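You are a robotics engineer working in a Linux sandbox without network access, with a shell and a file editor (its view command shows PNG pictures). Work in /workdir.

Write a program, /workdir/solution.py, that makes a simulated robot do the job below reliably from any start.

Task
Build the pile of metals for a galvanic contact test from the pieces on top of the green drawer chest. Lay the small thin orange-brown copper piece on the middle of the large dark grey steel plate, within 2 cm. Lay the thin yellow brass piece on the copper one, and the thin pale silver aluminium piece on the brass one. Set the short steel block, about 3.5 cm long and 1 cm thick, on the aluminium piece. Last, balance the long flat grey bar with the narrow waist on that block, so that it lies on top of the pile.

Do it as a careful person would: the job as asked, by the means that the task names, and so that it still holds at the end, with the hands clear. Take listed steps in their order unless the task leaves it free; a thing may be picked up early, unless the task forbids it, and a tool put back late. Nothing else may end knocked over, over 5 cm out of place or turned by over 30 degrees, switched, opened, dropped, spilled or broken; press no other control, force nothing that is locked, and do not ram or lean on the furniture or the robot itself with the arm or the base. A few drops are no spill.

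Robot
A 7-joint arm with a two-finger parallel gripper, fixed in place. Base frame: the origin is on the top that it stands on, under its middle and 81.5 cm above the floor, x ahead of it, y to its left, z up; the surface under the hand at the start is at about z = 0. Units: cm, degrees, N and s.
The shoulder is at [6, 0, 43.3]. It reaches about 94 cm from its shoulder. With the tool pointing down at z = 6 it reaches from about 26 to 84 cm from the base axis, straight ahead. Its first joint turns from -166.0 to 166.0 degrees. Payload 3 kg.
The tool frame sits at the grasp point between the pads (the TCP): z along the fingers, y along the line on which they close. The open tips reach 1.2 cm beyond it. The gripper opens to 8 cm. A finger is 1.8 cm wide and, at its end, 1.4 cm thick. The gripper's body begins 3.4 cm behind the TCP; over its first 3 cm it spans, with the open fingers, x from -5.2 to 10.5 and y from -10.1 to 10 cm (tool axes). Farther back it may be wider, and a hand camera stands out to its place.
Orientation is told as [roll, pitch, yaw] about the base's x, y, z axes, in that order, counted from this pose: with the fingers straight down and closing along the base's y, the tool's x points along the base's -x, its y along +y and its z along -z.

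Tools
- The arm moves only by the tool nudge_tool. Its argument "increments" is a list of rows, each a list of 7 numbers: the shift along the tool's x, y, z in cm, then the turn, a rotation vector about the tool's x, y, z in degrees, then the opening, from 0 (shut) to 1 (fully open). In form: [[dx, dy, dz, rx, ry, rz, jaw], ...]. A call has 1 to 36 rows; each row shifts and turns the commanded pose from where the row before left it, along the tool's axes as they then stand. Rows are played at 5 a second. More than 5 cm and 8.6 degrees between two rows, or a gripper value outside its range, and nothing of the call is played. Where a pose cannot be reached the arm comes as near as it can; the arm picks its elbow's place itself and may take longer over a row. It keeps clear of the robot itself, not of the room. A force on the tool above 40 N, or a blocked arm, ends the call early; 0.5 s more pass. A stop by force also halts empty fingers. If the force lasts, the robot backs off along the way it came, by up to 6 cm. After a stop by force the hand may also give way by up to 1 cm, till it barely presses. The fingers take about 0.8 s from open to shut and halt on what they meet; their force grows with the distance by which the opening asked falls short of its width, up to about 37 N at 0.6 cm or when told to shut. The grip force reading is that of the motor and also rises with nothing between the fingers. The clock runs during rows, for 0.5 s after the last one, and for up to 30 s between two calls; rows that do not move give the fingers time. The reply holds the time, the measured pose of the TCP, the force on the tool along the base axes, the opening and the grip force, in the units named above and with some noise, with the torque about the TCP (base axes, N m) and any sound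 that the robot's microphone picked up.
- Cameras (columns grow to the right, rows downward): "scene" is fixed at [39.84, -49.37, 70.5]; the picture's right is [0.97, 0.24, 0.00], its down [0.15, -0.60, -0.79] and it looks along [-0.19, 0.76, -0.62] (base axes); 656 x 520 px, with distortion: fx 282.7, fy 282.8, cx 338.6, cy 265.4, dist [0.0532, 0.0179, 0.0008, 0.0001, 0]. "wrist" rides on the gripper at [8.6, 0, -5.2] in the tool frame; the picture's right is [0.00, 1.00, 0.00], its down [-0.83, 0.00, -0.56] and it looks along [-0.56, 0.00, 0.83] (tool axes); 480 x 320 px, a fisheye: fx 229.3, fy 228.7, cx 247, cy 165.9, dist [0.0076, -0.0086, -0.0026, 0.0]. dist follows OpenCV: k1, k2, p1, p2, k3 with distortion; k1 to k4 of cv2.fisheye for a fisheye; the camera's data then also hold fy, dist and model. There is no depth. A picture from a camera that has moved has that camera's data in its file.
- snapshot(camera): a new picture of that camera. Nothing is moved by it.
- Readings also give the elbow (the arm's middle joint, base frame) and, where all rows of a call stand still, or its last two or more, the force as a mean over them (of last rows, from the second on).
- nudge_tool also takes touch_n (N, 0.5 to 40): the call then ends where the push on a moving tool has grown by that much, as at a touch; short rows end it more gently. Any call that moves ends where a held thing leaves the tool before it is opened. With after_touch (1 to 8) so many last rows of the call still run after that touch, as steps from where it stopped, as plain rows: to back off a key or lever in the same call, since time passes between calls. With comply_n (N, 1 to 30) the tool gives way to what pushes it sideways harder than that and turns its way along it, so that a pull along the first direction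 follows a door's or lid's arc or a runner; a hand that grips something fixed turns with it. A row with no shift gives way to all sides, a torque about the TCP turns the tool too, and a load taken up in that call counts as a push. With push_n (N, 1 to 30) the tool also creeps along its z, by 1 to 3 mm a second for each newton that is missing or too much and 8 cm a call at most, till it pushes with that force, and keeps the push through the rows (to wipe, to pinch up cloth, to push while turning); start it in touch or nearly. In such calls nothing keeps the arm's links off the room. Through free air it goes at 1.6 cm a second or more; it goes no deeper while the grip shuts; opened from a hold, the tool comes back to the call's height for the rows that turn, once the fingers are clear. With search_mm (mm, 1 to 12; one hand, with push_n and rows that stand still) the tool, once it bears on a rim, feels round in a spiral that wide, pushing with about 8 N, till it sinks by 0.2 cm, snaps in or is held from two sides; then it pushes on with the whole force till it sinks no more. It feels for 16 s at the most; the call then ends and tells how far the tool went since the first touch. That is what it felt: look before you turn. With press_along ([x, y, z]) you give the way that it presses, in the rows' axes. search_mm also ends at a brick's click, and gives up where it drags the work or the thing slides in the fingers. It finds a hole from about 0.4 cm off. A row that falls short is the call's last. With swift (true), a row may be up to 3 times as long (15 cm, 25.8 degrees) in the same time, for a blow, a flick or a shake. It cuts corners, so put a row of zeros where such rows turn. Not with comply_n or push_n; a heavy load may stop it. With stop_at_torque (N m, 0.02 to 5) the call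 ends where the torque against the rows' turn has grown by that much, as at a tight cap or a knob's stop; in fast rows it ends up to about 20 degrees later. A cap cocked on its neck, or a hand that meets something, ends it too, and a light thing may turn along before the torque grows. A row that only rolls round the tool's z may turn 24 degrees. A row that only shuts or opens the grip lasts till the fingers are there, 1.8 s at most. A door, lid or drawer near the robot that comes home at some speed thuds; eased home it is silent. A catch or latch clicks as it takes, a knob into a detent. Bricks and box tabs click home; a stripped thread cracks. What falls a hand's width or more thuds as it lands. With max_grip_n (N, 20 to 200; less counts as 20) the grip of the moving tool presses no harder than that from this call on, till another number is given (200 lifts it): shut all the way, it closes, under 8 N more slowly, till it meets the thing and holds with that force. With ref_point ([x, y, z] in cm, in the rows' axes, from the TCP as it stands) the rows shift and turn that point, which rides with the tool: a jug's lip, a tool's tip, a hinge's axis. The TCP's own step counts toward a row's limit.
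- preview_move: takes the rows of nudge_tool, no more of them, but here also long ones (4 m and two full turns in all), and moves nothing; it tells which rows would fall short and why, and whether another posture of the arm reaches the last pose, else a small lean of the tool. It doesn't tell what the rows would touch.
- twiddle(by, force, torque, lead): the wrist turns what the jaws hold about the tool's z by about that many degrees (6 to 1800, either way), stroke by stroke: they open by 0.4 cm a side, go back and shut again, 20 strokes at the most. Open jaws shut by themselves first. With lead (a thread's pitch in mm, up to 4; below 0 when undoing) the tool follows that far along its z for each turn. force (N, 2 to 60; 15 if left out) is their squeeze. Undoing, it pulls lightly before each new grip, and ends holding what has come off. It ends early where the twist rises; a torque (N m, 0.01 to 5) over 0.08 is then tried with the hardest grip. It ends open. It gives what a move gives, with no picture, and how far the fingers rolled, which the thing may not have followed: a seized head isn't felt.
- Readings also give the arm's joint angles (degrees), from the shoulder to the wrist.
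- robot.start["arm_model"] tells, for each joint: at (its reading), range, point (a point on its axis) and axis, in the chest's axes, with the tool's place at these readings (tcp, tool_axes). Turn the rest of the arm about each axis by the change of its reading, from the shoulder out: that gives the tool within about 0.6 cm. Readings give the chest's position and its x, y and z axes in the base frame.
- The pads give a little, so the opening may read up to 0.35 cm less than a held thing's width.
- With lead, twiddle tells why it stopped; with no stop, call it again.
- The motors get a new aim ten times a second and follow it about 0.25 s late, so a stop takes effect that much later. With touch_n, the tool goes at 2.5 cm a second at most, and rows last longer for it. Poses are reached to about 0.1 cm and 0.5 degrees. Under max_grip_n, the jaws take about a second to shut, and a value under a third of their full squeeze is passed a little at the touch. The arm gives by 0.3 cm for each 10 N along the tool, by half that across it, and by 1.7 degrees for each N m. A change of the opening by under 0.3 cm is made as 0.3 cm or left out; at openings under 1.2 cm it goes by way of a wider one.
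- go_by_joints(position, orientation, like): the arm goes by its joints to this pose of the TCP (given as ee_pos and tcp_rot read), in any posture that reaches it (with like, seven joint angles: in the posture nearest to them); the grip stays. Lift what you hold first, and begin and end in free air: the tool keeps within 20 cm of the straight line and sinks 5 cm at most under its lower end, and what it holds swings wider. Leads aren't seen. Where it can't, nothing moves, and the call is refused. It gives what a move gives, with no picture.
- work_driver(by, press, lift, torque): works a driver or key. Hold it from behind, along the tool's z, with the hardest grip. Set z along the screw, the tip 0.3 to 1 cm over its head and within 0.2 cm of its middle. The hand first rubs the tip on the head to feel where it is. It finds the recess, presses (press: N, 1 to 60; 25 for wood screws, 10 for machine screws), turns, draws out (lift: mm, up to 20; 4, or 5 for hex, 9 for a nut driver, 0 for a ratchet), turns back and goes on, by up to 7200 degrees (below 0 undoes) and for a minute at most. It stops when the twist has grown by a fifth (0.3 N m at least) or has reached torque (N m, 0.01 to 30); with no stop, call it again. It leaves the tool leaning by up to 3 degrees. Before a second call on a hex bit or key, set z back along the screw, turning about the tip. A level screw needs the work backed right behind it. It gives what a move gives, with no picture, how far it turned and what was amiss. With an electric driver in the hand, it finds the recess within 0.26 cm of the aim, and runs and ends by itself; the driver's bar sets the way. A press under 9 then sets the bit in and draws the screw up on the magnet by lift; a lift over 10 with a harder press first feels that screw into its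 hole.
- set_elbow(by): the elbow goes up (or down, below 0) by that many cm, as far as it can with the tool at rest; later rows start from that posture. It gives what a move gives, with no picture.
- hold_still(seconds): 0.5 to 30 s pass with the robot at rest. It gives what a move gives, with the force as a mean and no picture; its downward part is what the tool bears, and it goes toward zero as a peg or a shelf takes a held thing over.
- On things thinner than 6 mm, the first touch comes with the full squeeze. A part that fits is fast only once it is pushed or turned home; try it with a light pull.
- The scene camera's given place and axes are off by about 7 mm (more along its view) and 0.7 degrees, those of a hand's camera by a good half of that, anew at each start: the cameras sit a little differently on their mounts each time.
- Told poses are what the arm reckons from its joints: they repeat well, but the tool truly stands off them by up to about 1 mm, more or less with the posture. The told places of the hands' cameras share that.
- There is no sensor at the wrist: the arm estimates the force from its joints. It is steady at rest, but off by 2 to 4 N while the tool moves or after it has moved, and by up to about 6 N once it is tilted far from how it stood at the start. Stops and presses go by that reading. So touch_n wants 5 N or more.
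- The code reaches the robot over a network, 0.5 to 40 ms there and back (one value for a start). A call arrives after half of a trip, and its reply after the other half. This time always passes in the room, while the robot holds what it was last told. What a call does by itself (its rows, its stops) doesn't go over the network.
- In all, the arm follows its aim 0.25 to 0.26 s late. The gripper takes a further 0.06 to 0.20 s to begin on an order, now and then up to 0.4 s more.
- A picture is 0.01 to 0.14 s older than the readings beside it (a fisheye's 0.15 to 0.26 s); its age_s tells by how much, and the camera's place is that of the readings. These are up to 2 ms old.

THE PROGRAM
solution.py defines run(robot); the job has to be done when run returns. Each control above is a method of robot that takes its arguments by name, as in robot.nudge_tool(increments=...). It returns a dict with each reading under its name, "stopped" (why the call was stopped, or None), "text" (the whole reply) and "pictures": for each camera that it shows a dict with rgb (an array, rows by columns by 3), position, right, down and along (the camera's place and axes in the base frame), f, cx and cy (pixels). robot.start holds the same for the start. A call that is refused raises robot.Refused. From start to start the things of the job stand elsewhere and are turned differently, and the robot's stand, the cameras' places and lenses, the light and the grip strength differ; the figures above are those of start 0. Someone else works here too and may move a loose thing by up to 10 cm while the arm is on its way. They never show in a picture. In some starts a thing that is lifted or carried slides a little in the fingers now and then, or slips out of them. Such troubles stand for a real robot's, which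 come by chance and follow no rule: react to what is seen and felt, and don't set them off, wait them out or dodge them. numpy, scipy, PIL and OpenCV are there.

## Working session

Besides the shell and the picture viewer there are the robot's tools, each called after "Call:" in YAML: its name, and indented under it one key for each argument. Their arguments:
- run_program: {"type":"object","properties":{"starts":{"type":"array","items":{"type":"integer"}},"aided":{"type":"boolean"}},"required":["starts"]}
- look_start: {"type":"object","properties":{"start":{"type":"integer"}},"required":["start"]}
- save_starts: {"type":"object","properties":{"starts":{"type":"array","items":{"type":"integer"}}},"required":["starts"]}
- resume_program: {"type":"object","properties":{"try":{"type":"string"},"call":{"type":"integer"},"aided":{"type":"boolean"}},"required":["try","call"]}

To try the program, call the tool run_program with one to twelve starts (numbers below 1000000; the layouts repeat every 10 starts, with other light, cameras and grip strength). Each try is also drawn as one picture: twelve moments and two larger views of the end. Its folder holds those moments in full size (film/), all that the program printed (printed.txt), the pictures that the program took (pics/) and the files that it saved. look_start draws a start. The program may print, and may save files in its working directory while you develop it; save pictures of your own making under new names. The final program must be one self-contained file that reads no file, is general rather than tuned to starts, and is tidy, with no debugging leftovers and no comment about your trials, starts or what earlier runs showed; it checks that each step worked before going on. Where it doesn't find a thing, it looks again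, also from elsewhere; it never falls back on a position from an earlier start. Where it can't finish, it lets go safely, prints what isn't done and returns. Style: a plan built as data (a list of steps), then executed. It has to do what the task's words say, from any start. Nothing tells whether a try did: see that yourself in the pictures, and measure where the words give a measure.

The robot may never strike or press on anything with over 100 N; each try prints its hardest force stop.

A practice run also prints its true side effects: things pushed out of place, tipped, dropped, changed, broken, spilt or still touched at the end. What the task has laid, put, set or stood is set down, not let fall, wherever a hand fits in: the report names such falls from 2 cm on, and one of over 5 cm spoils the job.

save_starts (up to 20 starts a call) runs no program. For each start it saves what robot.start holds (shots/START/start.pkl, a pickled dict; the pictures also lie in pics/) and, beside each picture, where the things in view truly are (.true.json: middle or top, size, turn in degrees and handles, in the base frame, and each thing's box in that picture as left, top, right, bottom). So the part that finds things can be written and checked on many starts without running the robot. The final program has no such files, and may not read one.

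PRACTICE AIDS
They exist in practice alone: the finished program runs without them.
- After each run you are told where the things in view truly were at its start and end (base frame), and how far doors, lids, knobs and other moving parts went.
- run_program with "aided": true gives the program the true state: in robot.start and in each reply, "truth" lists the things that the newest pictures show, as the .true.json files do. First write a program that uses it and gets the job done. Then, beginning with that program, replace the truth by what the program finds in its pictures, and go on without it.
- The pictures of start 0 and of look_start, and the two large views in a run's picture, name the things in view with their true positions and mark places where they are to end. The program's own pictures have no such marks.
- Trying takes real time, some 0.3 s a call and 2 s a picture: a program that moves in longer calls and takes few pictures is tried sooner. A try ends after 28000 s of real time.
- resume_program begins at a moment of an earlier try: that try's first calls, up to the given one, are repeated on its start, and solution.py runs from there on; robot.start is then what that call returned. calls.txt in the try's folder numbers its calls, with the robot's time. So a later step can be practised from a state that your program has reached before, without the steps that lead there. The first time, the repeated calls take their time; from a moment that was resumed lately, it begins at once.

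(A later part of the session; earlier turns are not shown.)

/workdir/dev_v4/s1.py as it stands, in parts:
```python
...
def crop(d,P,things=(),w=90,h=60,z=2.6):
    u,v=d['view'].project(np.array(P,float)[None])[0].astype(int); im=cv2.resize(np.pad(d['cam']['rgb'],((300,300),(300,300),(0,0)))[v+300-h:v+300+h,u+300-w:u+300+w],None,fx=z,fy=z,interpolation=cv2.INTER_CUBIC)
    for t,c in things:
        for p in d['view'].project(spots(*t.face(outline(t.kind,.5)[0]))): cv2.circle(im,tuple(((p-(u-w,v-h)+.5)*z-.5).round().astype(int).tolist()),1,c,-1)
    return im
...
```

View /workdir/runs/036_start515/film.png

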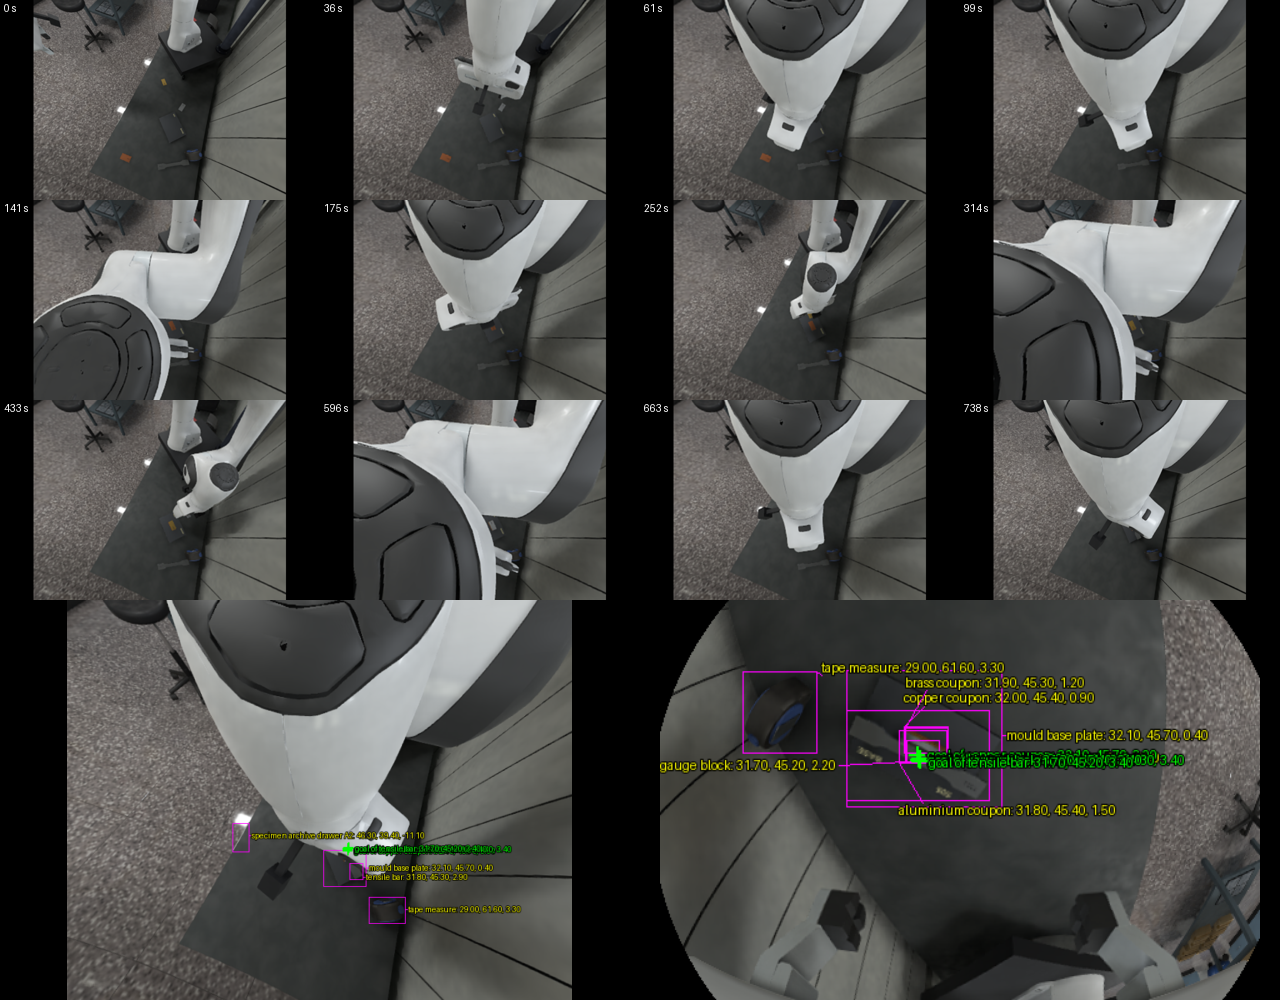

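```bash
cd /workdir/runs; ls 036_start501 | head; grep -n -i -B3 -A2 "40" 036_start501/calls.txt | grep -i -B3 -A2 "force\|40 N" | cut -c1-260 | head -30; echo ....; grep -n -i -B6 -A3 "left the tool" 036_start515/calls.txt | tail -24 | cut -c1-220
```

```text
calls.txt
film
film.png
pics
printed.txt
solution.py
....
```

```bash
cd /workdir/runs; sed -n 1,3p 036_start501/calls.txt | cut -c1-250; grep -v -E "^[0-9]+[.:]? +(t|at)?" 036_start501/calls.txt | head -3 | cut -c1-200; grep -n -i "stop" 036_start501/calls.txt | cut -c1-200 | head -20; echo; tail -75 036_start515/calls.txt | head -36 | cut -c1-160
```

```text
1 1.1 s nudge_tool
2 3.8 s go_by_joints
3 5.0 s nudge_tool

504 649.0 s nudge_tool
505 651.8 s nudge_tool
506 652.5 s nudge_tool
507 653.7 s nudge_tool
508 655.4 s nudge_tool
509 656.6 s nudge_tool
510 657.7 s hold_still
511 657.7 s snapshot
512 659.1 s nudge_tool
513 660.4 s nudge_tool
514 663.0 s go_by_joints
515 664.3 s nudge_tool
516 665.5 s nudge_tool
517 666.2 s go_by_joints
518 667.2 s nudge_tool
519 668.1 s nudge_tool
520 669.0 s nudge_tool
521 669.9 s nudge_tool
522 670.9 s nudge_tool
523 671.9 s hold_still
524 671.9 s snapshot
525 673.4 s nudge_tool
526 674.5 s nudge_tool
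527 675.8 s nudge_tool
528 677.8 s nudge_tool
529 678.6 s nudge_tool
530 679.9 s nudge_tool
531 680.8 s nudge_tool
532 682.1 s nudge_tool
533 684.0 s nudge_tool
534 684.9 s nudge_tool
535 685.8 s nudge_tool
536 686.7 s nudge_tool
537 687.6 s nudge_tool
538 688.9 s nudge_tool
539 689.8 s nudge_tool
```

```bash
cd /workdir; md5sum solution.py dev/final_a.py
```

```text
32fae80598dc4d394e4444acdfbfc48c  solution.py
32fae80598dc4d394e4444acdfbfc48c  dev/final_a.py
```

Call:
run_program:
  starts: [600,601,603,604,605,606,607,608,609,614,617,619]

```text
start 600: the program ran to its end; ended at 406 s after 300 calls; force stops 0; side effects: none; picture: runs/037_start600/film.png
truly, at the start (base frame, cm): copper coupon middle [48.1, 35.9, 0.2], turned -45.0 degrees; mould base plate middle [8.6, 35.6, 0.4], turned -3.0 degrees; brass coupon middle [36.3, 20.1, 0.2], turned -119.0 degrees; aluminium coupon middle [26.6, 9.1, 0.2], turned -99.0 degrees; gauge block middle [15.2, 45.6, 0.5], turned 49.0 degrees; tensile bar middle [34.1, 44.6, 0.2], turned 142.0 degrees; tape measure middle [24.4, 48.2, 3.3], turned 144.0 degrees; specimen archive drawer A2 middle [46.3, 39.4, -11.1], slid to 0.0 (shut 0.0, open 33.5)
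truly, at the end (base frame, cm): copper coupon middle [8.7, 35.7, 0.9], turned -22.0 degrees; mould base plate middle [8.6, 35.6, 0.4], turned -3.0 degrees; brass coupon middle [8.5, 35.7, 1.2], turned -22.0 degrees; aluminium coupon middle [8.4, 35.7, 1.5], turned 158.0 degrees; gauge block middle [8.4, 35.7, 2.2], turned 159.0 degrees; tensile bar middle [8.4, 35.7, 2.9], turned 159.0 degrees; tape measure middle [24.4, 48.2, 3.3], turned 144.0 degrees; specimen archive drawer A2 middle [46.3, 39.4, -11.1], slid to 0.0 (shut 0.0, open 33.5)
truly, parts that move: specimen archive drawer A2 slides from 0 (shut) to 335 (open) mm: 0 at the start, 0 to 0 on the way, 0 at the end; specimen archive drawer A1 slides from 0 (shut) to 335 (open) mm: 0 at the start, 0 to 0 on the way, 0 at the end
The copper piece lies on the steel plate.
The brass piece lies on the copper piece.
The aluminium piece lies on the brass piece.
Looking again: the steel block needs a better grip.
The steel block lies on the aluminium piece.
The flat bar lies on the steel block.

start 601: the program ran to its end; ended at 326 s after 246 calls; force stops 0; side effects: none; picture: runs/037_start601/film.png
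truly, at the start (base frame, cm): copper coupon middle [34.4, -8.3, 0.2], turned -90.0 degrees; mould base plate middle [52.5, 16.8, 0.4], turned 171.0 degrees; brass coupon middle [46.0, -8.8, 0.2], turned -146.0 degrees; aluminium coupon middle [35.7, 12.1, 0.2], turned -32.0 degrees; gauge block middle [25.7, -5.1, 0.5], turned 143.0 degrees; tensile bar middle [63.4, -7.8, 0.2], turned -46.0 degrees; tape measure middle [72.6, -12.7, 3.3], turned -43.0 degrees; specimen archive drawer A2 middle [60.6, -4.9, -11.1], slid to 0.0 (shut 0.0, open 33.5)
truly, at the end (base frame, cm): copper coupon middle [52.6, 16.8, 0.9], turned -100.0 degrees; mould base plate middle [52.5, 16.8, 0.4], turned 171.0 degrees; aluminium coupon middle [52.6, 16.9, 1.5], turned -100.0 degrees; gauge block middle [52.6, 17.0, 2.2], turned 80.0 degrees; tensile bar middle [52.6, 16.9, 2.9], turned 80.0 degrees; tape measure middle [72.6, -12.7, 3.3], turned -43.0 degrees; specimen archive drawer A2 middle [60.6, -4.9, -11.1], slid to 0.0 (shut 0.0, open 33.5)
truly, parts that move: specimen archive drawer A2 slides from 0 (shut) to 335 (open) mm: 0 at the start, 0 to 0 on the way, 0 at the end; specimen archive drawer A4 slides from 0 (shut) to 335 (open) mm: 0 at the start, 0 to 0 on the way, 0 at the end; specimen archive drawer A1 slides from 0 (shut) to 335 (open) mm: 0 at the start, 0 to 0 on the way, 0 at the end; specimen archive drawer A3 slides from 0 (shut) to 335 (open) mm: 0 at the start, 0 to 0 on the way, 0 at the end; specimen archive drawer A6 slides from 0 (shut) to 335 (open) mm: 0 at the start, 0 to 0 on the way, 0 at the end
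The copper piece lies on the steel plate.
The brass piece lies on the copper piece.
The aluminium piece lies on the brass piece.
The steel block lies on the aluminium piece.
The flat bar lies on the steel block.

start 603: the program ran to its end; ended at 619 s after 476 calls; force stops 0; side effects: none; picture: runs/037_start603/film.png
truly, at the start (base frame, cm): copper coupon middle [45.7, -10.3, 0.2], turned -90.0 degrees; mould base plate middle [29.6, 9.7, 0.4], turned -17.0 degrees; brass coupon middle [30.1, -9.2, 0.2], turned -75.0 degrees; aluminium coupon middle [27.6, -1.6, 0.2], turned 3.0 degrees; gauge block middle [49.8, 24.8, 0.5], turned 45.0 degrees; tensile bar middle [60.9, 18.6, 0.2], turned 37.0 degrees; tape measure middle [67.0, 27.0, 3.3], turned 39.0 degrees; specimen archive drawer A2 middle [60.6, 0.1, -11.1], slid to 0.0 (shut 0.0, open 33.5); steel coupon middle [60.0, -5.4, -12.5], turned 35.0 degrees
truly, at the end (base frame, cm): copper coupon middle [29.6, 9.9, 0.9], turned -177.0 degrees; mould base plate middle [29.6, 9.7, 0.4], turned -17.0 degrees; aluminium coupon middle [29.7, 10.0, 1.5], turned 3.0 degrees; gauge block middle [29.7, 10.1, 2.2], turned 3.0 degrees; tensile bar middle [29.7, 10.2, 2.9], turned 3.0 degrees; tape measure middle [67.0, 27.0, 3.3], turned 39.0 degrees; specimen archive drawer A2 middle [60.6, 0.1, -11.1], slid to 0.0 (shut 0.0, open 33.5); steel coupon middle [60.0, -5.4, -12.5], turned 35.0 degrees
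truly, parts that move: specimen archive drawer A2 slides from 0 (shut) to 335 (open) mm: 0 at the start, 0 to 0 on the way, 0 at the end; specimen archive drawer A1 slides from 0 (shut) to 335 (open) mm: 0 at the start, 0 to 0 on the way, 0 at the end; specimen archive drawer A3 slides from 0 (shut) to 335 (open) mm: 0 at the start, 0 to 0 on the way, 0 at the end; specimen archive drawer A4 slides from 0 (shut) to 335 (open) mm: 0 at the start, 0 to 0 on the way, 0 at the end; specimen archive drawer A6 slides from 0 (shut) to 335 (open) mm: 0 at the start, 0 to 0 on the way, 0 at the end; specimen archive drawer A5 slides from 0 (shut) to 335 (open) mm: 0 at the start, 0 to 0 on the way, 0 at the end
Looking again: stopped in row 7: the held thing left the tool; the commanded pose is now the measured one.
The copper piece lies on the steel plate.
Looking again: stopped in row 4: the held thing left the tool; the commanded pose is now the measured one.
The brass piece lies on the copper piece.
The aluminium piece lies on the brass piece.
Looking again: the steel block is no longer where it was.
The steel block lies on the aluminium piece.
Looking again: stopped in row 9: the held thing left the tool; the commanded pose is now the measured one.
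The flat bar lies on the steel block.

start 604: the program ran to its end; ended at 422 s after 340 calls; force stops 0; side effects: none; picture: runs/037_start604/film.png
truly, at the start (base frame, cm): copper coupon middle [37.6, -11.2, 0.2], turned -90.0 degrees; mould base plate middle [43.6, 20.9, 0.4], turned -147.0 degrees; brass coupon middle [29.0, -15.6, 0.2], turned 134.0 degrees; aluminium coupon middle [26.9, -1.6, 0.2], turned 146.0 degrees; gauge block middle [27.0, 22.1, 0.5], turned -166.0 degrees; tensile bar middle [51.5, -4.9, 0.2], turned 161.0 degrees; tape measure middle [41.1, -4.7, 3.3], turned 164.0 degrees; specimen archive drawer A2 middle [60.6, -4.9, -11.1], slid to 0.0 (shut 0.0, open 33.5)
truly, at the end (base frame, cm): mould base plate middle [43.6, 20.9, 0.4], turned -147.0 degrees; aluminium coupon middle [43.7, 21.0, 1.5], turned 103.0 degrees; gauge block middle [43.8, 20.9, 2.2], turned -167.0 degrees; tensile bar middle [43.7, 21.0, 2.9], turned 58.0 degrees; tape measure middle [41.1, -4.7, 3.3], turned 164.0 degrees; specimen archive drawer A2 middle [60.6, -4.9, -11.1], slid to 0.0 (shut 0.0, open 33.5)
truly, parts that move: specimen archive drawer A2 slides from 0 (shut) to 335 (open) mm: 0 at the start, 0 to 0 on the way, 0 at the end; specimen archive drawer A4 slides from 0 (shut) to 335 (open) mm: 0 at the start, 0 to 0 on the way, 0 at the end; specimen archive drawer A1 slides from 0 (shut) to 335 (open) mm: 0 at the start, 0 to 0 on the way, 0 at the end; specimen archive drawer A3 slides from 0 (shut) to 335 (open) mm: 0 at the start, 0 to 0 on the way, 0 at the end; specimen archive drawer A6 slides from 0 (shut) to 335 (open) mm: 0 at the start, 0 to 0 on the way, 0 at the end; specimen archive drawer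 A5 slides from 0 (shut) to 335 (open) mm: 0 at the start, 0 to 0 on the way, 0 at the end
Looking again: the forearm does not get clear of the wall.
The copper piece lies on the steel plate.
The brass piece lies on the copper piece.
The aluminium piece lies on the brass piece.
The steel block lies on the aluminium piece.
The flat bar lies on the steel block.

start 605: the program ran to its end; ended at 517 s after 400 calls; force stops 0; side effects: none; picture: runs/037_start605/film.png
truly, at the start (base frame, cm): copper coupon middle [59.2, 49.4, 0.2], turned -45.0 degrees; mould base plate middle [32.1, 45.7, 0.4], turned 90.0 degrees; brass coupon middle [24.1, 17.5, 0.2], turned -96.0 degrees; aluminium coupon middle [21.6, 38.1, 0.2], turned 32.0 degrees; gauge block middle [10.6, 19.9, 0.5], turned -131.0 degrees; tensile bar middle [39.4, 61.7, 0.2], turned 163.0 degrees; specimen archive drawer A2 middle [46.3, 39.4, -11.1], slid to 0.0 (shut 0.0, open 33.5); tape measure middle [29.0, 61.6, 3.3], turned 166.0 degrees
truly, at the end (base frame, cm): mould base plate middle [32.1, 45.7, 0.4], turned 90.0 degrees; aluminium coupon middle [32.1, 45.7, 1.5], turned 89.0 degrees; gauge block middle [32.1, 45.7, 2.2], turned -91.0 degrees; tensile bar middle [32.1, 45.7, 2.9], turned 89.0 degrees; tape measure middle [29.0, 61.6, 3.3], turned 166.0 degrees; specimen archive drawer A2 middle [46.3, 39.4, -11.1], slid to 0.0 (shut 0.0, open 33.5)
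truly, parts that move: specimen archive drawer A2 slides from 0 (shut) to 335 (open) mm: 0 at the start, 0 to 0 on the way, 0 at the end; specimen archive drawer A1 slides from 0 (shut) to 335 (open) mm: 0 at the start, 0 to 0 on the way, 0 at the end
Looking again: stopped in row 7: the held thing left the tool; the commanded pose is now the measured one.
The copper piece lies on the steel plate.
The brass piece lies on the copper piece.
Looking again: stopped in row 4: the held thing left the tool; the commanded pose is now the measured one.
The aluminium piece lies on the brass piece.
Looking again: the steel block needs a better grip.
The steel block lies on the aluminium piece.
The flat bar lies on the steel block.

start 606: the program ran to its end; ended at 379 s after 296 calls; force stops 0; side effects: none; picture: runs/037_start606/film.png
truly, at the start (base frame, cm): copper coupon middle [74.2, -8.8, 0.2], turned -90.0 degrees; mould base plate middle [50.7, -11.0, 0.4], turned -1.0 degrees; brass coupon middle [25.7, 2.4, 0.2], turned -34.0 degrees; aluminium coupon middle [27.6, 8.4, 0.2], turned 9.0 degrees; gauge block middle [35.4, 1.8, 0.5], turned 17.0 degrees; tensile bar middle [73.1, 13.6, 0.2], turned 57.0 degrees; steel coupon middle [46.5, -10.9, -12.5], turned 80.0 degrees; steel coupon middle [54.1, -10.7, -12.5], turned -63.0 degrees; steel coupon middle [26.8, -10.8, -12.5], turned 71.0 degrees; steel coupon middle [60.0, -10.4, -12.5], turned 35.0 degrees; specimen archive drawer A2 middle [60.6, -4.9, -11.1], slid to 0.0 (shut 0.0, open 33.5)
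truly, at the end (base frame, cm): copper coupon middle [50.7, -10.8, 0.9], turned -1.0 degrees; mould base plate middle [50.7, -11.0, 0.4], turned -1.0 degrees; brass coupon middle [50.6, -11.0, 1.2], turned 0.0 degrees; aluminium coupon middle [50.7, -11.0, 1.5], turned -1.0 degrees; gauge block middle [50.7, -10.9, 2.2], turned -1.0 degrees; tensile bar middle [50.6, -11.1, 2.9], turned -1.0 degrees; tape measure middle [75.8, 23.6, 3.3], turned 59.0 degrees; specimen archive drawer A2 middle [60.6, -4.9, -11.1], slid to 0.0 (shut 0.0, open 33.5); steel coupon middle [54.1, -10.7, -12.5], turned -63.0 degrees; steel coupon middle [60.0, -10.4, -12.5], turned 35.0 degrees; steel coupon middle [46.5, -10.9, -12.5], turned 80.0 degrees; steel coupon middle [70.0, -10.7, -12.5], turned -87.0 degrees; steel coupon middle [76.1, -10.7, -12.5], turned 56.0 degrees
truly, parts that move: specimen archive drawer A2 slides from 0 (shut) to 335 (open) mm: 0 at the start, 0 to 0 on the way, 0 at the end; specimen archive drawer A4 slides from 0 (shut) to 335 (open) mm: 0 at the start, 0 to 0 on the way, 0 at the end; specimen archive drawer A6 slides from 0 (shut) to 335 (open) mm: 0 at the start, 0 to 0 on the way, 0 at the end; specimen archive drawer A1 slides from 0 (shut) to 335 (open) mm: 0 at the start, 0 to 0 on the way, 0 at the end; specimen archive drawer A3 slides from 0 (shut) to 335 (open) mm: 0 at the start, 0 to 0 on the way, 0 at the end; specimen archive drawer A5 slides from 0 (shut) to 335 (open) mm: 0 at the start, 0 to 0 on the way, 0 at the end
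Looking again: the fingers did not close on the copper piece.
The copper piece lies on the steel plate.
The brass piece lies on the copper piece.
The aluminium piece lies on the brass piece.
The steel block lies on the aluminium piece.
The flat bar lies on the steel block.

start 607: the program ran to its end; ended at 508 s after 419 calls; force stops 0; side effects: none; picture: runs/037_start607/film.png
truly, at the start (base frame, cm): copper coupon middle [50.6, -56.1, 0.2], turned -135.0 degrees; mould base plate middle [40.7, -20.8, 0.4], turned 142.0 degrees; brass coupon middle [5.2, -21.8, 0.2], turned -145.0 degrees; aluminium coupon middle [14.7, -34.6, 0.2], turned -140.0 degrees; gauge block middle [33.7, -32.0, 0.5], turned 169.0 degrees; tensile bar middle [54.8, -40.3, 0.2], turned 147.0 degrees; tape measure middle [44.8, -37.6, 3.3], turned 150.0 degrees; specimen archive drawer A2 middle [39.4, -46.3, -11.1], slid to 0.0 (shut 0.0, open 33.5)
truly, at the end (base frame, cm): mould base plate middle [40.7, -20.8, 0.4], turned 142.0 degrees; brass coupon middle [40.6, -20.6, 1.2], turned 142.0 degrees; aluminium coupon middle [40.7, -20.5, 1.5], turned 142.0 degrees; gauge block middle [40.7, -20.5, 2.2], turned 142.0 degrees; tensile bar middle [40.7, -20.4, 2.9], turned -37.0 degrees; tape measure middle [44.8, -37.6, 3.3], turned 150.0 degrees; specimen archive drawer A2 middle [39.4, -46.3, -11.1], slid to 0.0 (shut 0.0, open 33.5)
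truly, parts that move: specimen archive drawer A2 slides from 0 (shut) to 335 (open) mm: 0 at the start, 0 to 0 on the way, 0 at the end; specimen archive drawer A1 slides from 0 (shut) to 335 (open) mm: 0 at the start, 0 to 0 on the way, 0 at the end; specimen archive drawer A3 slides from 0 (shut) to 335 (open) mm: 0 at the start, 0 to 0 on the way, 0 at the end; specimen archive drawer A5 slides from 0 (shut) to 335 (open) mm: 0 at the start, 0 to 0 on the way, 0 at the end; specimen archive drawer A4 slides from 0 (shut) to 335 (open) mm: 0 at the start, 0 to 0 on the way, 0 at the end; specimen archive drawer A6 slides from 0 (shut) to 335 (open) mm: 0 at the start, 0 to 0 on the way, 0 at the end
The copper piece lies on the steel plate.
Looking again: the fingers did not close on the brass piece.
The brass piece lies on the copper piece.
The aluminium piece lies on the brass piece.
Looking again: stopped in row 4: the held thing left the tool; the commanded pose is now the measured one.
The steel block lies on the aluminium piece.
The flat bar lies on the steel block.

start 608: the program ran to its end; ended at 399 s after 302 calls; force stops 0; side effects: none; picture: runs/037_start608/film.png
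truly, at the start (base frame, cm): copper coupon middle [59.0, 45.2, 0.2], turned -45.0 degrees; mould base plate middle [23.5, 39.0, 0.4], turned -146.0 degrees; brass coupon middle [43.0, 25.7, 0.2], turned -173.0 degrees; aluminium coupon middle [27.8, 3.6, 0.2], turned -92.0 degrees; gauge block middle [34.7, 26.9, 0.5], turned 176.0 degrees; tensile bar middle [44.4, 64.7, 0.2], turned -2.0 degrees; specimen archive drawer A2 middle [46.3, 39.4, -11.1], slid to 0.0 (shut 0.0, open 33.5)
truly, at the end (base frame, cm): mould base plate middle [23.5, 39.0, 0.4], turned -146.0 degrees; aluminium coupon middle [23.9, 38.9, 1.5], turned 34.0 degrees; gauge block middle [23.7, 39.0, 2.2], turned 34.0 degrees; tensile bar middle [23.6, 39.0, 2.9], turned 35.0 degrees; specimen archive drawer A2 middle [46.3, 39.4, -11.1], slid to 0.0 (shut 0.0, open 33.5); tape measure middle [54.4, 67.4, 3.3], turned 0.0 degrees
truly, parts that move: specimen archive drawer A2 slides from 0 (shut) to 335 (open) mm: 0 at the start, 0 to 0 on the way, 0 at the end; specimen archive drawer A4 slides from 0 (shut) to 335 (open) mm: 0 at the start, 0 to 0 on the way, 0 at the end; specimen archive drawer A1 slides from 0 (shut) to 335 (open) mm: 0 at the start, 0 to 0 on the way, 0 at the end; specimen archive drawer A6 slides from 0 (shut) to 335 (open) mm: 0 at the start, 0 to 0 on the way, 0 at the end; specimen archive drawer A3 slides from 0 (shut) to 335 (open) mm: 0 at the start, 0 to 0 on the way, 0 at the end; specimen archive drawer A5 slides from 0 (shut) to 335 (open) mm: 0 at the start, 0 to 0 on the way, 0 at the end
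The copper piece lies on the steel plate.
Looking again: the fingers did not close on the brass piece.
The brass piece lies on the copper piece.
The aluminium piece lies on the brass piece.
The steel block lies on the aluminium piece.
The flat bar lies on the steel block.

start 609: the program ran to its end; ended at 426 s after 330 calls; force stops 0; side effects: none; picture: runs/037_start609/film.png
truly, at the start (base frame, cm): copper coupon middle [39.9, -61.4, 0.2], turned -135.0 degrees; mould base plate middle [30.9, -47.0, 0.4], turned 171.0 degrees; brass coupon middle [30.8, -24.2, 0.2], turned -165.0 degrees; aluminium coupon middle [15.1, -18.8, 0.2], turned -21.0 degrees; gauge block middle [24.3, -6.9, 0.5], turned 75.0 degrees; tensile bar middle [38.0, -31.4, 0.2], turned -178.0 degrees; tape measure middle [28.2, -34.8, 3.3], turned -176.0 degrees; specimen archive drawer A2 middle [39.4, -46.3, -11.1], slid to 0.0 (shut 0.0, open 33.5); specimen archive drawer A4 middle [39.4, -46.3, -22.5], slid to 0.0 (shut 0.0, open 33.5)
truly, at the end (base frame, cm): copper coupon middle [31.0, -47.0, 0.9], turned -99.0 degrees; mould base plate middle [30.9, -47.0, 0.4], turned 171.0 degrees; brass coupon middle [31.1, -46.9, 1.2], turned -114.0 degrees; aluminium coupon middle [31.2, -47.0, 1.5], turned 65.0 degrees; gauge block middle [31.4, -47.0, 2.2], turned 65.0 degrees; tensile bar middle [31.3, -46.9, 2.9], turned -115.0 degrees; tape measure middle [28.2, -34.8, 3.3], turned -176.0 degrees; specimen archive drawer A2 middle [39.4, -46.3, -11.1], slid to 0.0 (shut 0.0, open 33.5)
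truly, parts that move: specimen archive drawer A2 slides from 0 (shut) to 335 (open) mm: 0 at the start, 0 to 0 on the way, 0 at the end; specimen archive drawer A4 slides from 0 (shut) to 335 (open) mm: 0 at the start, 0 to 0 on the way, 0 at the end; specimen archive drawer A6 slides from 0 (shut) to 335 (open) mm: 0 at the start, 0 to 0 on the way, 0 at the end; specimen archive drawer A1 slides from 0 (shut) to 335 (open) mm: 0 at the start, 0 to 0 on the way, 0 at the end; specimen archive drawer A3 slides from 0 (shut) to 335 (open) mm: 0 at the start, 0 to 0 on the way, 0 at the end; specimen archive drawer A5 slides from 0 (shut) to 335 (open) mm: 0 at the start, 0 to 0 on the way, 0 at the end
The copper piece lies on the steel plate.
The brass piece lies on the copper piece.
The aluminium piece lies on the brass piece.
Looking again: the steel block needs a better grip.
The steel block lies on the aluminium piece.
The flat bar lies on the steel block.

start 614: the program ran to its end; ended at 350 s after 272 calls; force stops 0; side effects: none; picture: runs/037_start614/film.png
truly, at the start (base frame, cm): copper coupon middle [37.6, -11.2, 0.2], turned -90.0 degrees; mould base plate middle [43.6, 20.9, 0.4], turned -147.0 degrees; brass coupon middle [29.0, -15.6, 0.2], turned 134.0 degrees; aluminium coupon middle [26.9, -1.6, 0.2], turned 146.0 degrees; gauge block middle [27.0, 22.1, 0.5], turned -166.0 degrees; tensile bar middle [51.5, -4.9, 0.2], turned 161.0 degrees; tape measure middle [41.1, -4.7, 3.3], turned 164.0 degrees; specimen archive drawer A2 middle [60.6, -4.9, -11.1], slid to 0.0 (shut 0.0, open 33.5)
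truly, at the end (base frame, cm): mould base plate middle [43.6, 20.9, 0.4], turned -147.0 degrees; brass coupon middle [43.6, 20.8, 1.2], turned -76.0 degrees; aluminium coupon middle [43.7, 20.9, 1.5], turned 104.0 degrees; gauge block middle [43.7, 20.9, 2.2], turned -167.0 degrees; tensile bar middle [43.6, 20.7, 2.9], turned 58.0 degrees; tape measure middle [41.1, -4.7, 3.3], turned 164.0 degrees; specimen archive drawer A2 middle [60.6, -4.9, -11.1], slid to 0.0 (shut 0.0, open 33.5)
truly, parts that move: specimen archive drawer A2 slides from 0 (shut) to 335 (open) mm: 0 at the start, 0 to 0 on the way, 0 at the end; specimen archive drawer A4 slides from 0 (shut) to 335 (open) mm: 0 at the start, 0 to 0 on the way, 0 at the end; specimen archive drawer A1 slides from 0 (shut) to 335 (open) mm: 0 at the start, 0 to 0 on the way, 0 at the end; specimen archive drawer A3 slides from 0 (shut) to 335 (open) mm: 0 at the start, 0 to 0 on the way, 0 at the end; specimen archive drawer A6 slides from 0 (shut) to 335 (open) mm: 0 at the start, 0 to 0 on the way, 0 at the end; specimen archive drawer A5 slides from 0 (shut) to 335 (open) mm: 0 at the start, 0 to 0 on the way, 0 at the end
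The copper piece lies on the steel plate.
The brass piece lies on the copper piece.
The aluminium piece lies on the brass piece.
The steel block lies on the aluminium piece.
The flat bar lies on the steel block.

start 617: the program ran to its end; ended at 354 s after 288 calls; force stops 0; side effects: none; picture: runs/037_start617/film.png
truly, at the start (base frame, cm): copper coupon middle [50.6, -56.1, 0.2], turned -135.0 degrees; mould base plate middle [40.7, -20.8, 0.4], turned 142.0 degrees; brass coupon middle [5.2, -21.8, 0.2], turned -145.0 degrees; aluminium coupon middle [14.7, -34.6, 0.2], turned -140.0 degrees; gauge block middle [33.7, -32.0, 0.5], turned 168.0 degrees; tensile bar middle [54.8, -40.4, 0.2], turned 147.0 degrees; tape measure middle [44.8, -37.6, 3.3], turned 149.0 degrees
truly, at the end (base frame, cm): copper coupon middle [40.7, -20.9, 0.9], turned 142.0 degrees; mould base plate middle [40.7, -20.8, 0.4], turned 142.0 degrees; brass coupon middle [40.7, -20.8, 1.2], turned 141.0 degrees; aluminium coupon middle [40.8, -20.9, 1.5], turned 141.0 degrees; gauge block middle [40.7, -20.8, 2.2], turned 141.0 degrees; tensile bar middle [40.6, -20.7, 2.9], turned -40.0 degrees; tape measure middle [44.8, -37.6, 3.3], turned 149.0 degrees; specimen archive drawer A2 middle [39.4, -46.3, -11.1], slid to 0.0 (shut 0.0, open 33.5)
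truly, parts that move: specimen archive drawer A2 slides from 0 (shut) to 335 (open) mm: 0 at the start, 0 to 0 on the way, 0 at the end; specimen archive drawer A1 slides from 0 (shut) to 335 (open) mm: 0 at the start, 0 to 0 on the way, 0 at the end; specimen archive drawer A4 slides from 0 (shut) to 335 (open) mm: 0 at the start, 0 to 0 on the way, 0 at the end; specimen archive drawer A6 slides from 0 (shut) to 335 (open) mm: 0 at the start, 0 to 0 on the way, 0 at the end; specimen archive drawer A3 slides from 0 (shut) to 335 (open) mm: 0 at the start, 0 to 0 on the way, 0 at the end; specimen archive drawer A5 slides from 0 (shut) to 335 (open) mm: 0 at the start, 0 to 0 on the way, 0 at the end
The copper piece lies on the steel plate.
The brass piece lies on the copper piece.
The aluminium piece lies on the brass piece.
The steel block lies on the aluminium piece.
The flat bar lies on the steel block.

start 619: the program ran to its end; ended at 413 s after 324 calls; force stops 0; side effects: none; picture: runs/037_start619/film.png
truly, at the start (base frame, cm): copper coupon middle [39.9, -61.4, 0.2], turned -135.0 degrees; mould base plate middle [30.9, -47.0, 0.4], turned 171.0 degrees; brass coupon middle [30.8, -24.2, 0.2], turned -165.0 degrees; aluminium coupon middle [15.1, -18.8, 0.2], turned -21.0 degrees; gauge block middle [24.3, -6.9, 0.5], turned 75.0 degrees; tensile bar middle [38.0, -31.4, 0.2], turned -178.0 degrees; wiring sheet middle [56.0, 23.6, 31.9], its own corners [[60.7, 41.1, 32.1], [38.1, 22.4, 30.0], [51.8, 6.6, 28.5], [74.1, 25.0, 32.3]], 100% lying open; tape measure middle [28.2, -34.8, 3.3], turned -176.0 degrees
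truly, at the end (base frame, cm): copper coupon middle [31.0, -47.1, 0.9], turned -99.0 degrees; mould base plate middle [30.9, -47.0, 0.4], turned 171.0 degrees; aluminium coupon middle [31.0, -47.0, 1.5], turned 66.0 degrees; gauge block middle [31.1, -47.1, 2.2], turned 65.0 degrees; tensile bar middle [31.1, -47.1, 2.9], turned -115.0 degrees; tape measure middle [28.2, -34.8, 3.3], turned -176.0 degrees; specimen archive drawer A2 middle [39.4, -46.3, -11.1], slid to 0.0 (shut 0.0, open 33.5)
truly, parts that move: specimen archive drawer A2 slides from 0 (shut) to 335 (open) mm: 0 at the start, 0 to 0 on the way, 0 at the end; specimen archive drawer A4 slides from 0 (shut) to 335 (open) mm: 0 at the start, 0 to 0 on the way, 0 at the end; specimen archive drawer A6 slides from 0 (shut) to 335 (open) mm: 0 at the start, 0 to 0 on the way, 0 at the end; specimen archive drawer A1 slides from 0 (shut) to 335 (open) mm: 0 at the start, 0 to 0 on the way, 0 at the end; specimen archive drawer A3 slides from 0 (shut) to 335 (open) mm: 0 at the start, 0 to 0 on the way, 0 at the end; specimen archive drawer A5 slides from 0 (shut) to 335 (open) mm: 0 at the start, 0 to 0 on the way, 0 at the end
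The copper piece lies on the steel plate.
The brass piece lies on the copper piece.
The aluminium piece lies on the brass piece.
Looking again: the steel block needs a better grip.
The steel block lies on the aluminium piece.
The flat bar lies on the steel block.
```

```bash
cd /workdir/runs; for d in 036_start* 037_start*; do echo "$d slips=$(grep -c 'left the tool' $d/printed.txt) missed=$(grep -c 'did not close' $d/printed.txt) notdone=$(grep -c 'Not done' $d/printed.txt) $(md5sum < $d/solution.py | cut -c1-8)"; done | awk '{print; split($2,a,"="); split($3,b,"="); s+=a[2]; m+=b[2]; t+=(a[2]>0)} END {print "slips",s,"in",t,"tries; missed",m}'; md5sum ../solution.py; python - <<'EOF'
from PIL import Image, ImageDraw
import glob
ds=sorted(glob.glob('037_start*')); W,H=450,300
m=Image.new('RGB',(W*3,H*4))
for i,d in enumerate(ds):
    im=Image.open(d+'/film.png').convert('RGB').crop((660,600,1260,1000)).resize((W,H))
    ImageDraw.Draw(im).text((4,4),d[-3:],fill='white'); m.paste(im,((i%3)*W,(i//3)*H))
m.save('/workdir/view/end37.png')
EOF
```

```text
036_start500 slips=0 missed=0 notdone=0 32fae805
036_start501 slips=0 missed=0 notdone=0 32fae805
036_start503 slips=6 missed=0 notdone=0 32fae805
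036_start504 slips=0 missed=0 notdone=0 32fae805
036_start505 slips=0 missed=0 notdone=0 32fae805
036_start506 slips=0 missed=0 notdone=0 32fae805
036_start507 slips=0 missed=0 notdone=0 32fae805
036_start508 slips=0 missed=0 notdone=0 32fae805
036_start509 slips=0 missed=0 notdone=0 32fae805
036_start510 slips=0 missed=0 notdone=0 32fae805
036_start513 slips=0 missed=0 notdone=0 32fae805
036_start515 slips=6 missed=0 notdone=0 32fae805
037_start600 slips=0 missed=0 notdone=0 32fae805
037_start601 slips=0 missed=0 notdone=0 32fae805
037_start603 slips=3 missed=0 notdone=0 32fae805
037_start604 slips=0 missed=0 notdone=0 32fae805
037_start605 slips=2 missed=0 notdone=0 32fae805
037_start606 slips=0 missed=1 notdone=0 32fae805
037_start607 slips=1 missed=1 notdone=0 32fae805
037_start608 slips=0 missed=1 notdone=0 32fae805
037_start609 slips=0 missed=0 notdone=0 32fae805
037_start614 slips=0 missed=0 notdone=0 32fae805
037_start617 slips=0 missed=0 notdone=0 32fae805
037_start619 slips=0 missed=0 notdone=0 32fae805
slips 18 in 5 tries; missed 3
32fae80598dc4d394e4444acdfbfc48c  ../solution.py
```

View /workdir/view/end37.png

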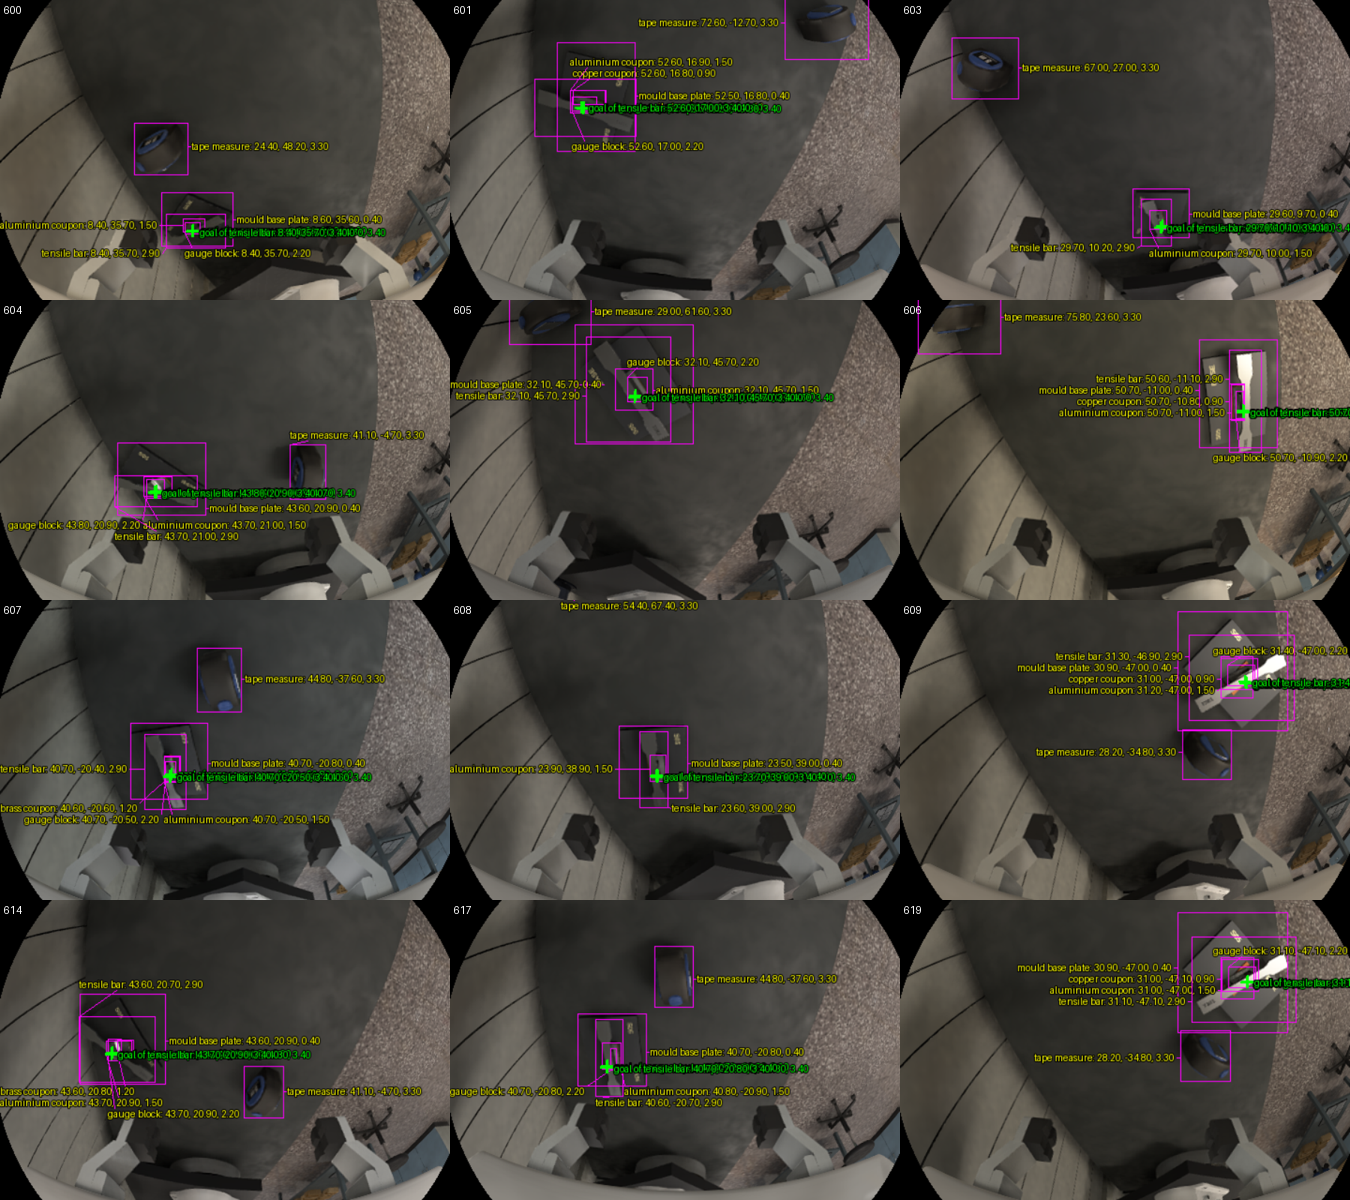

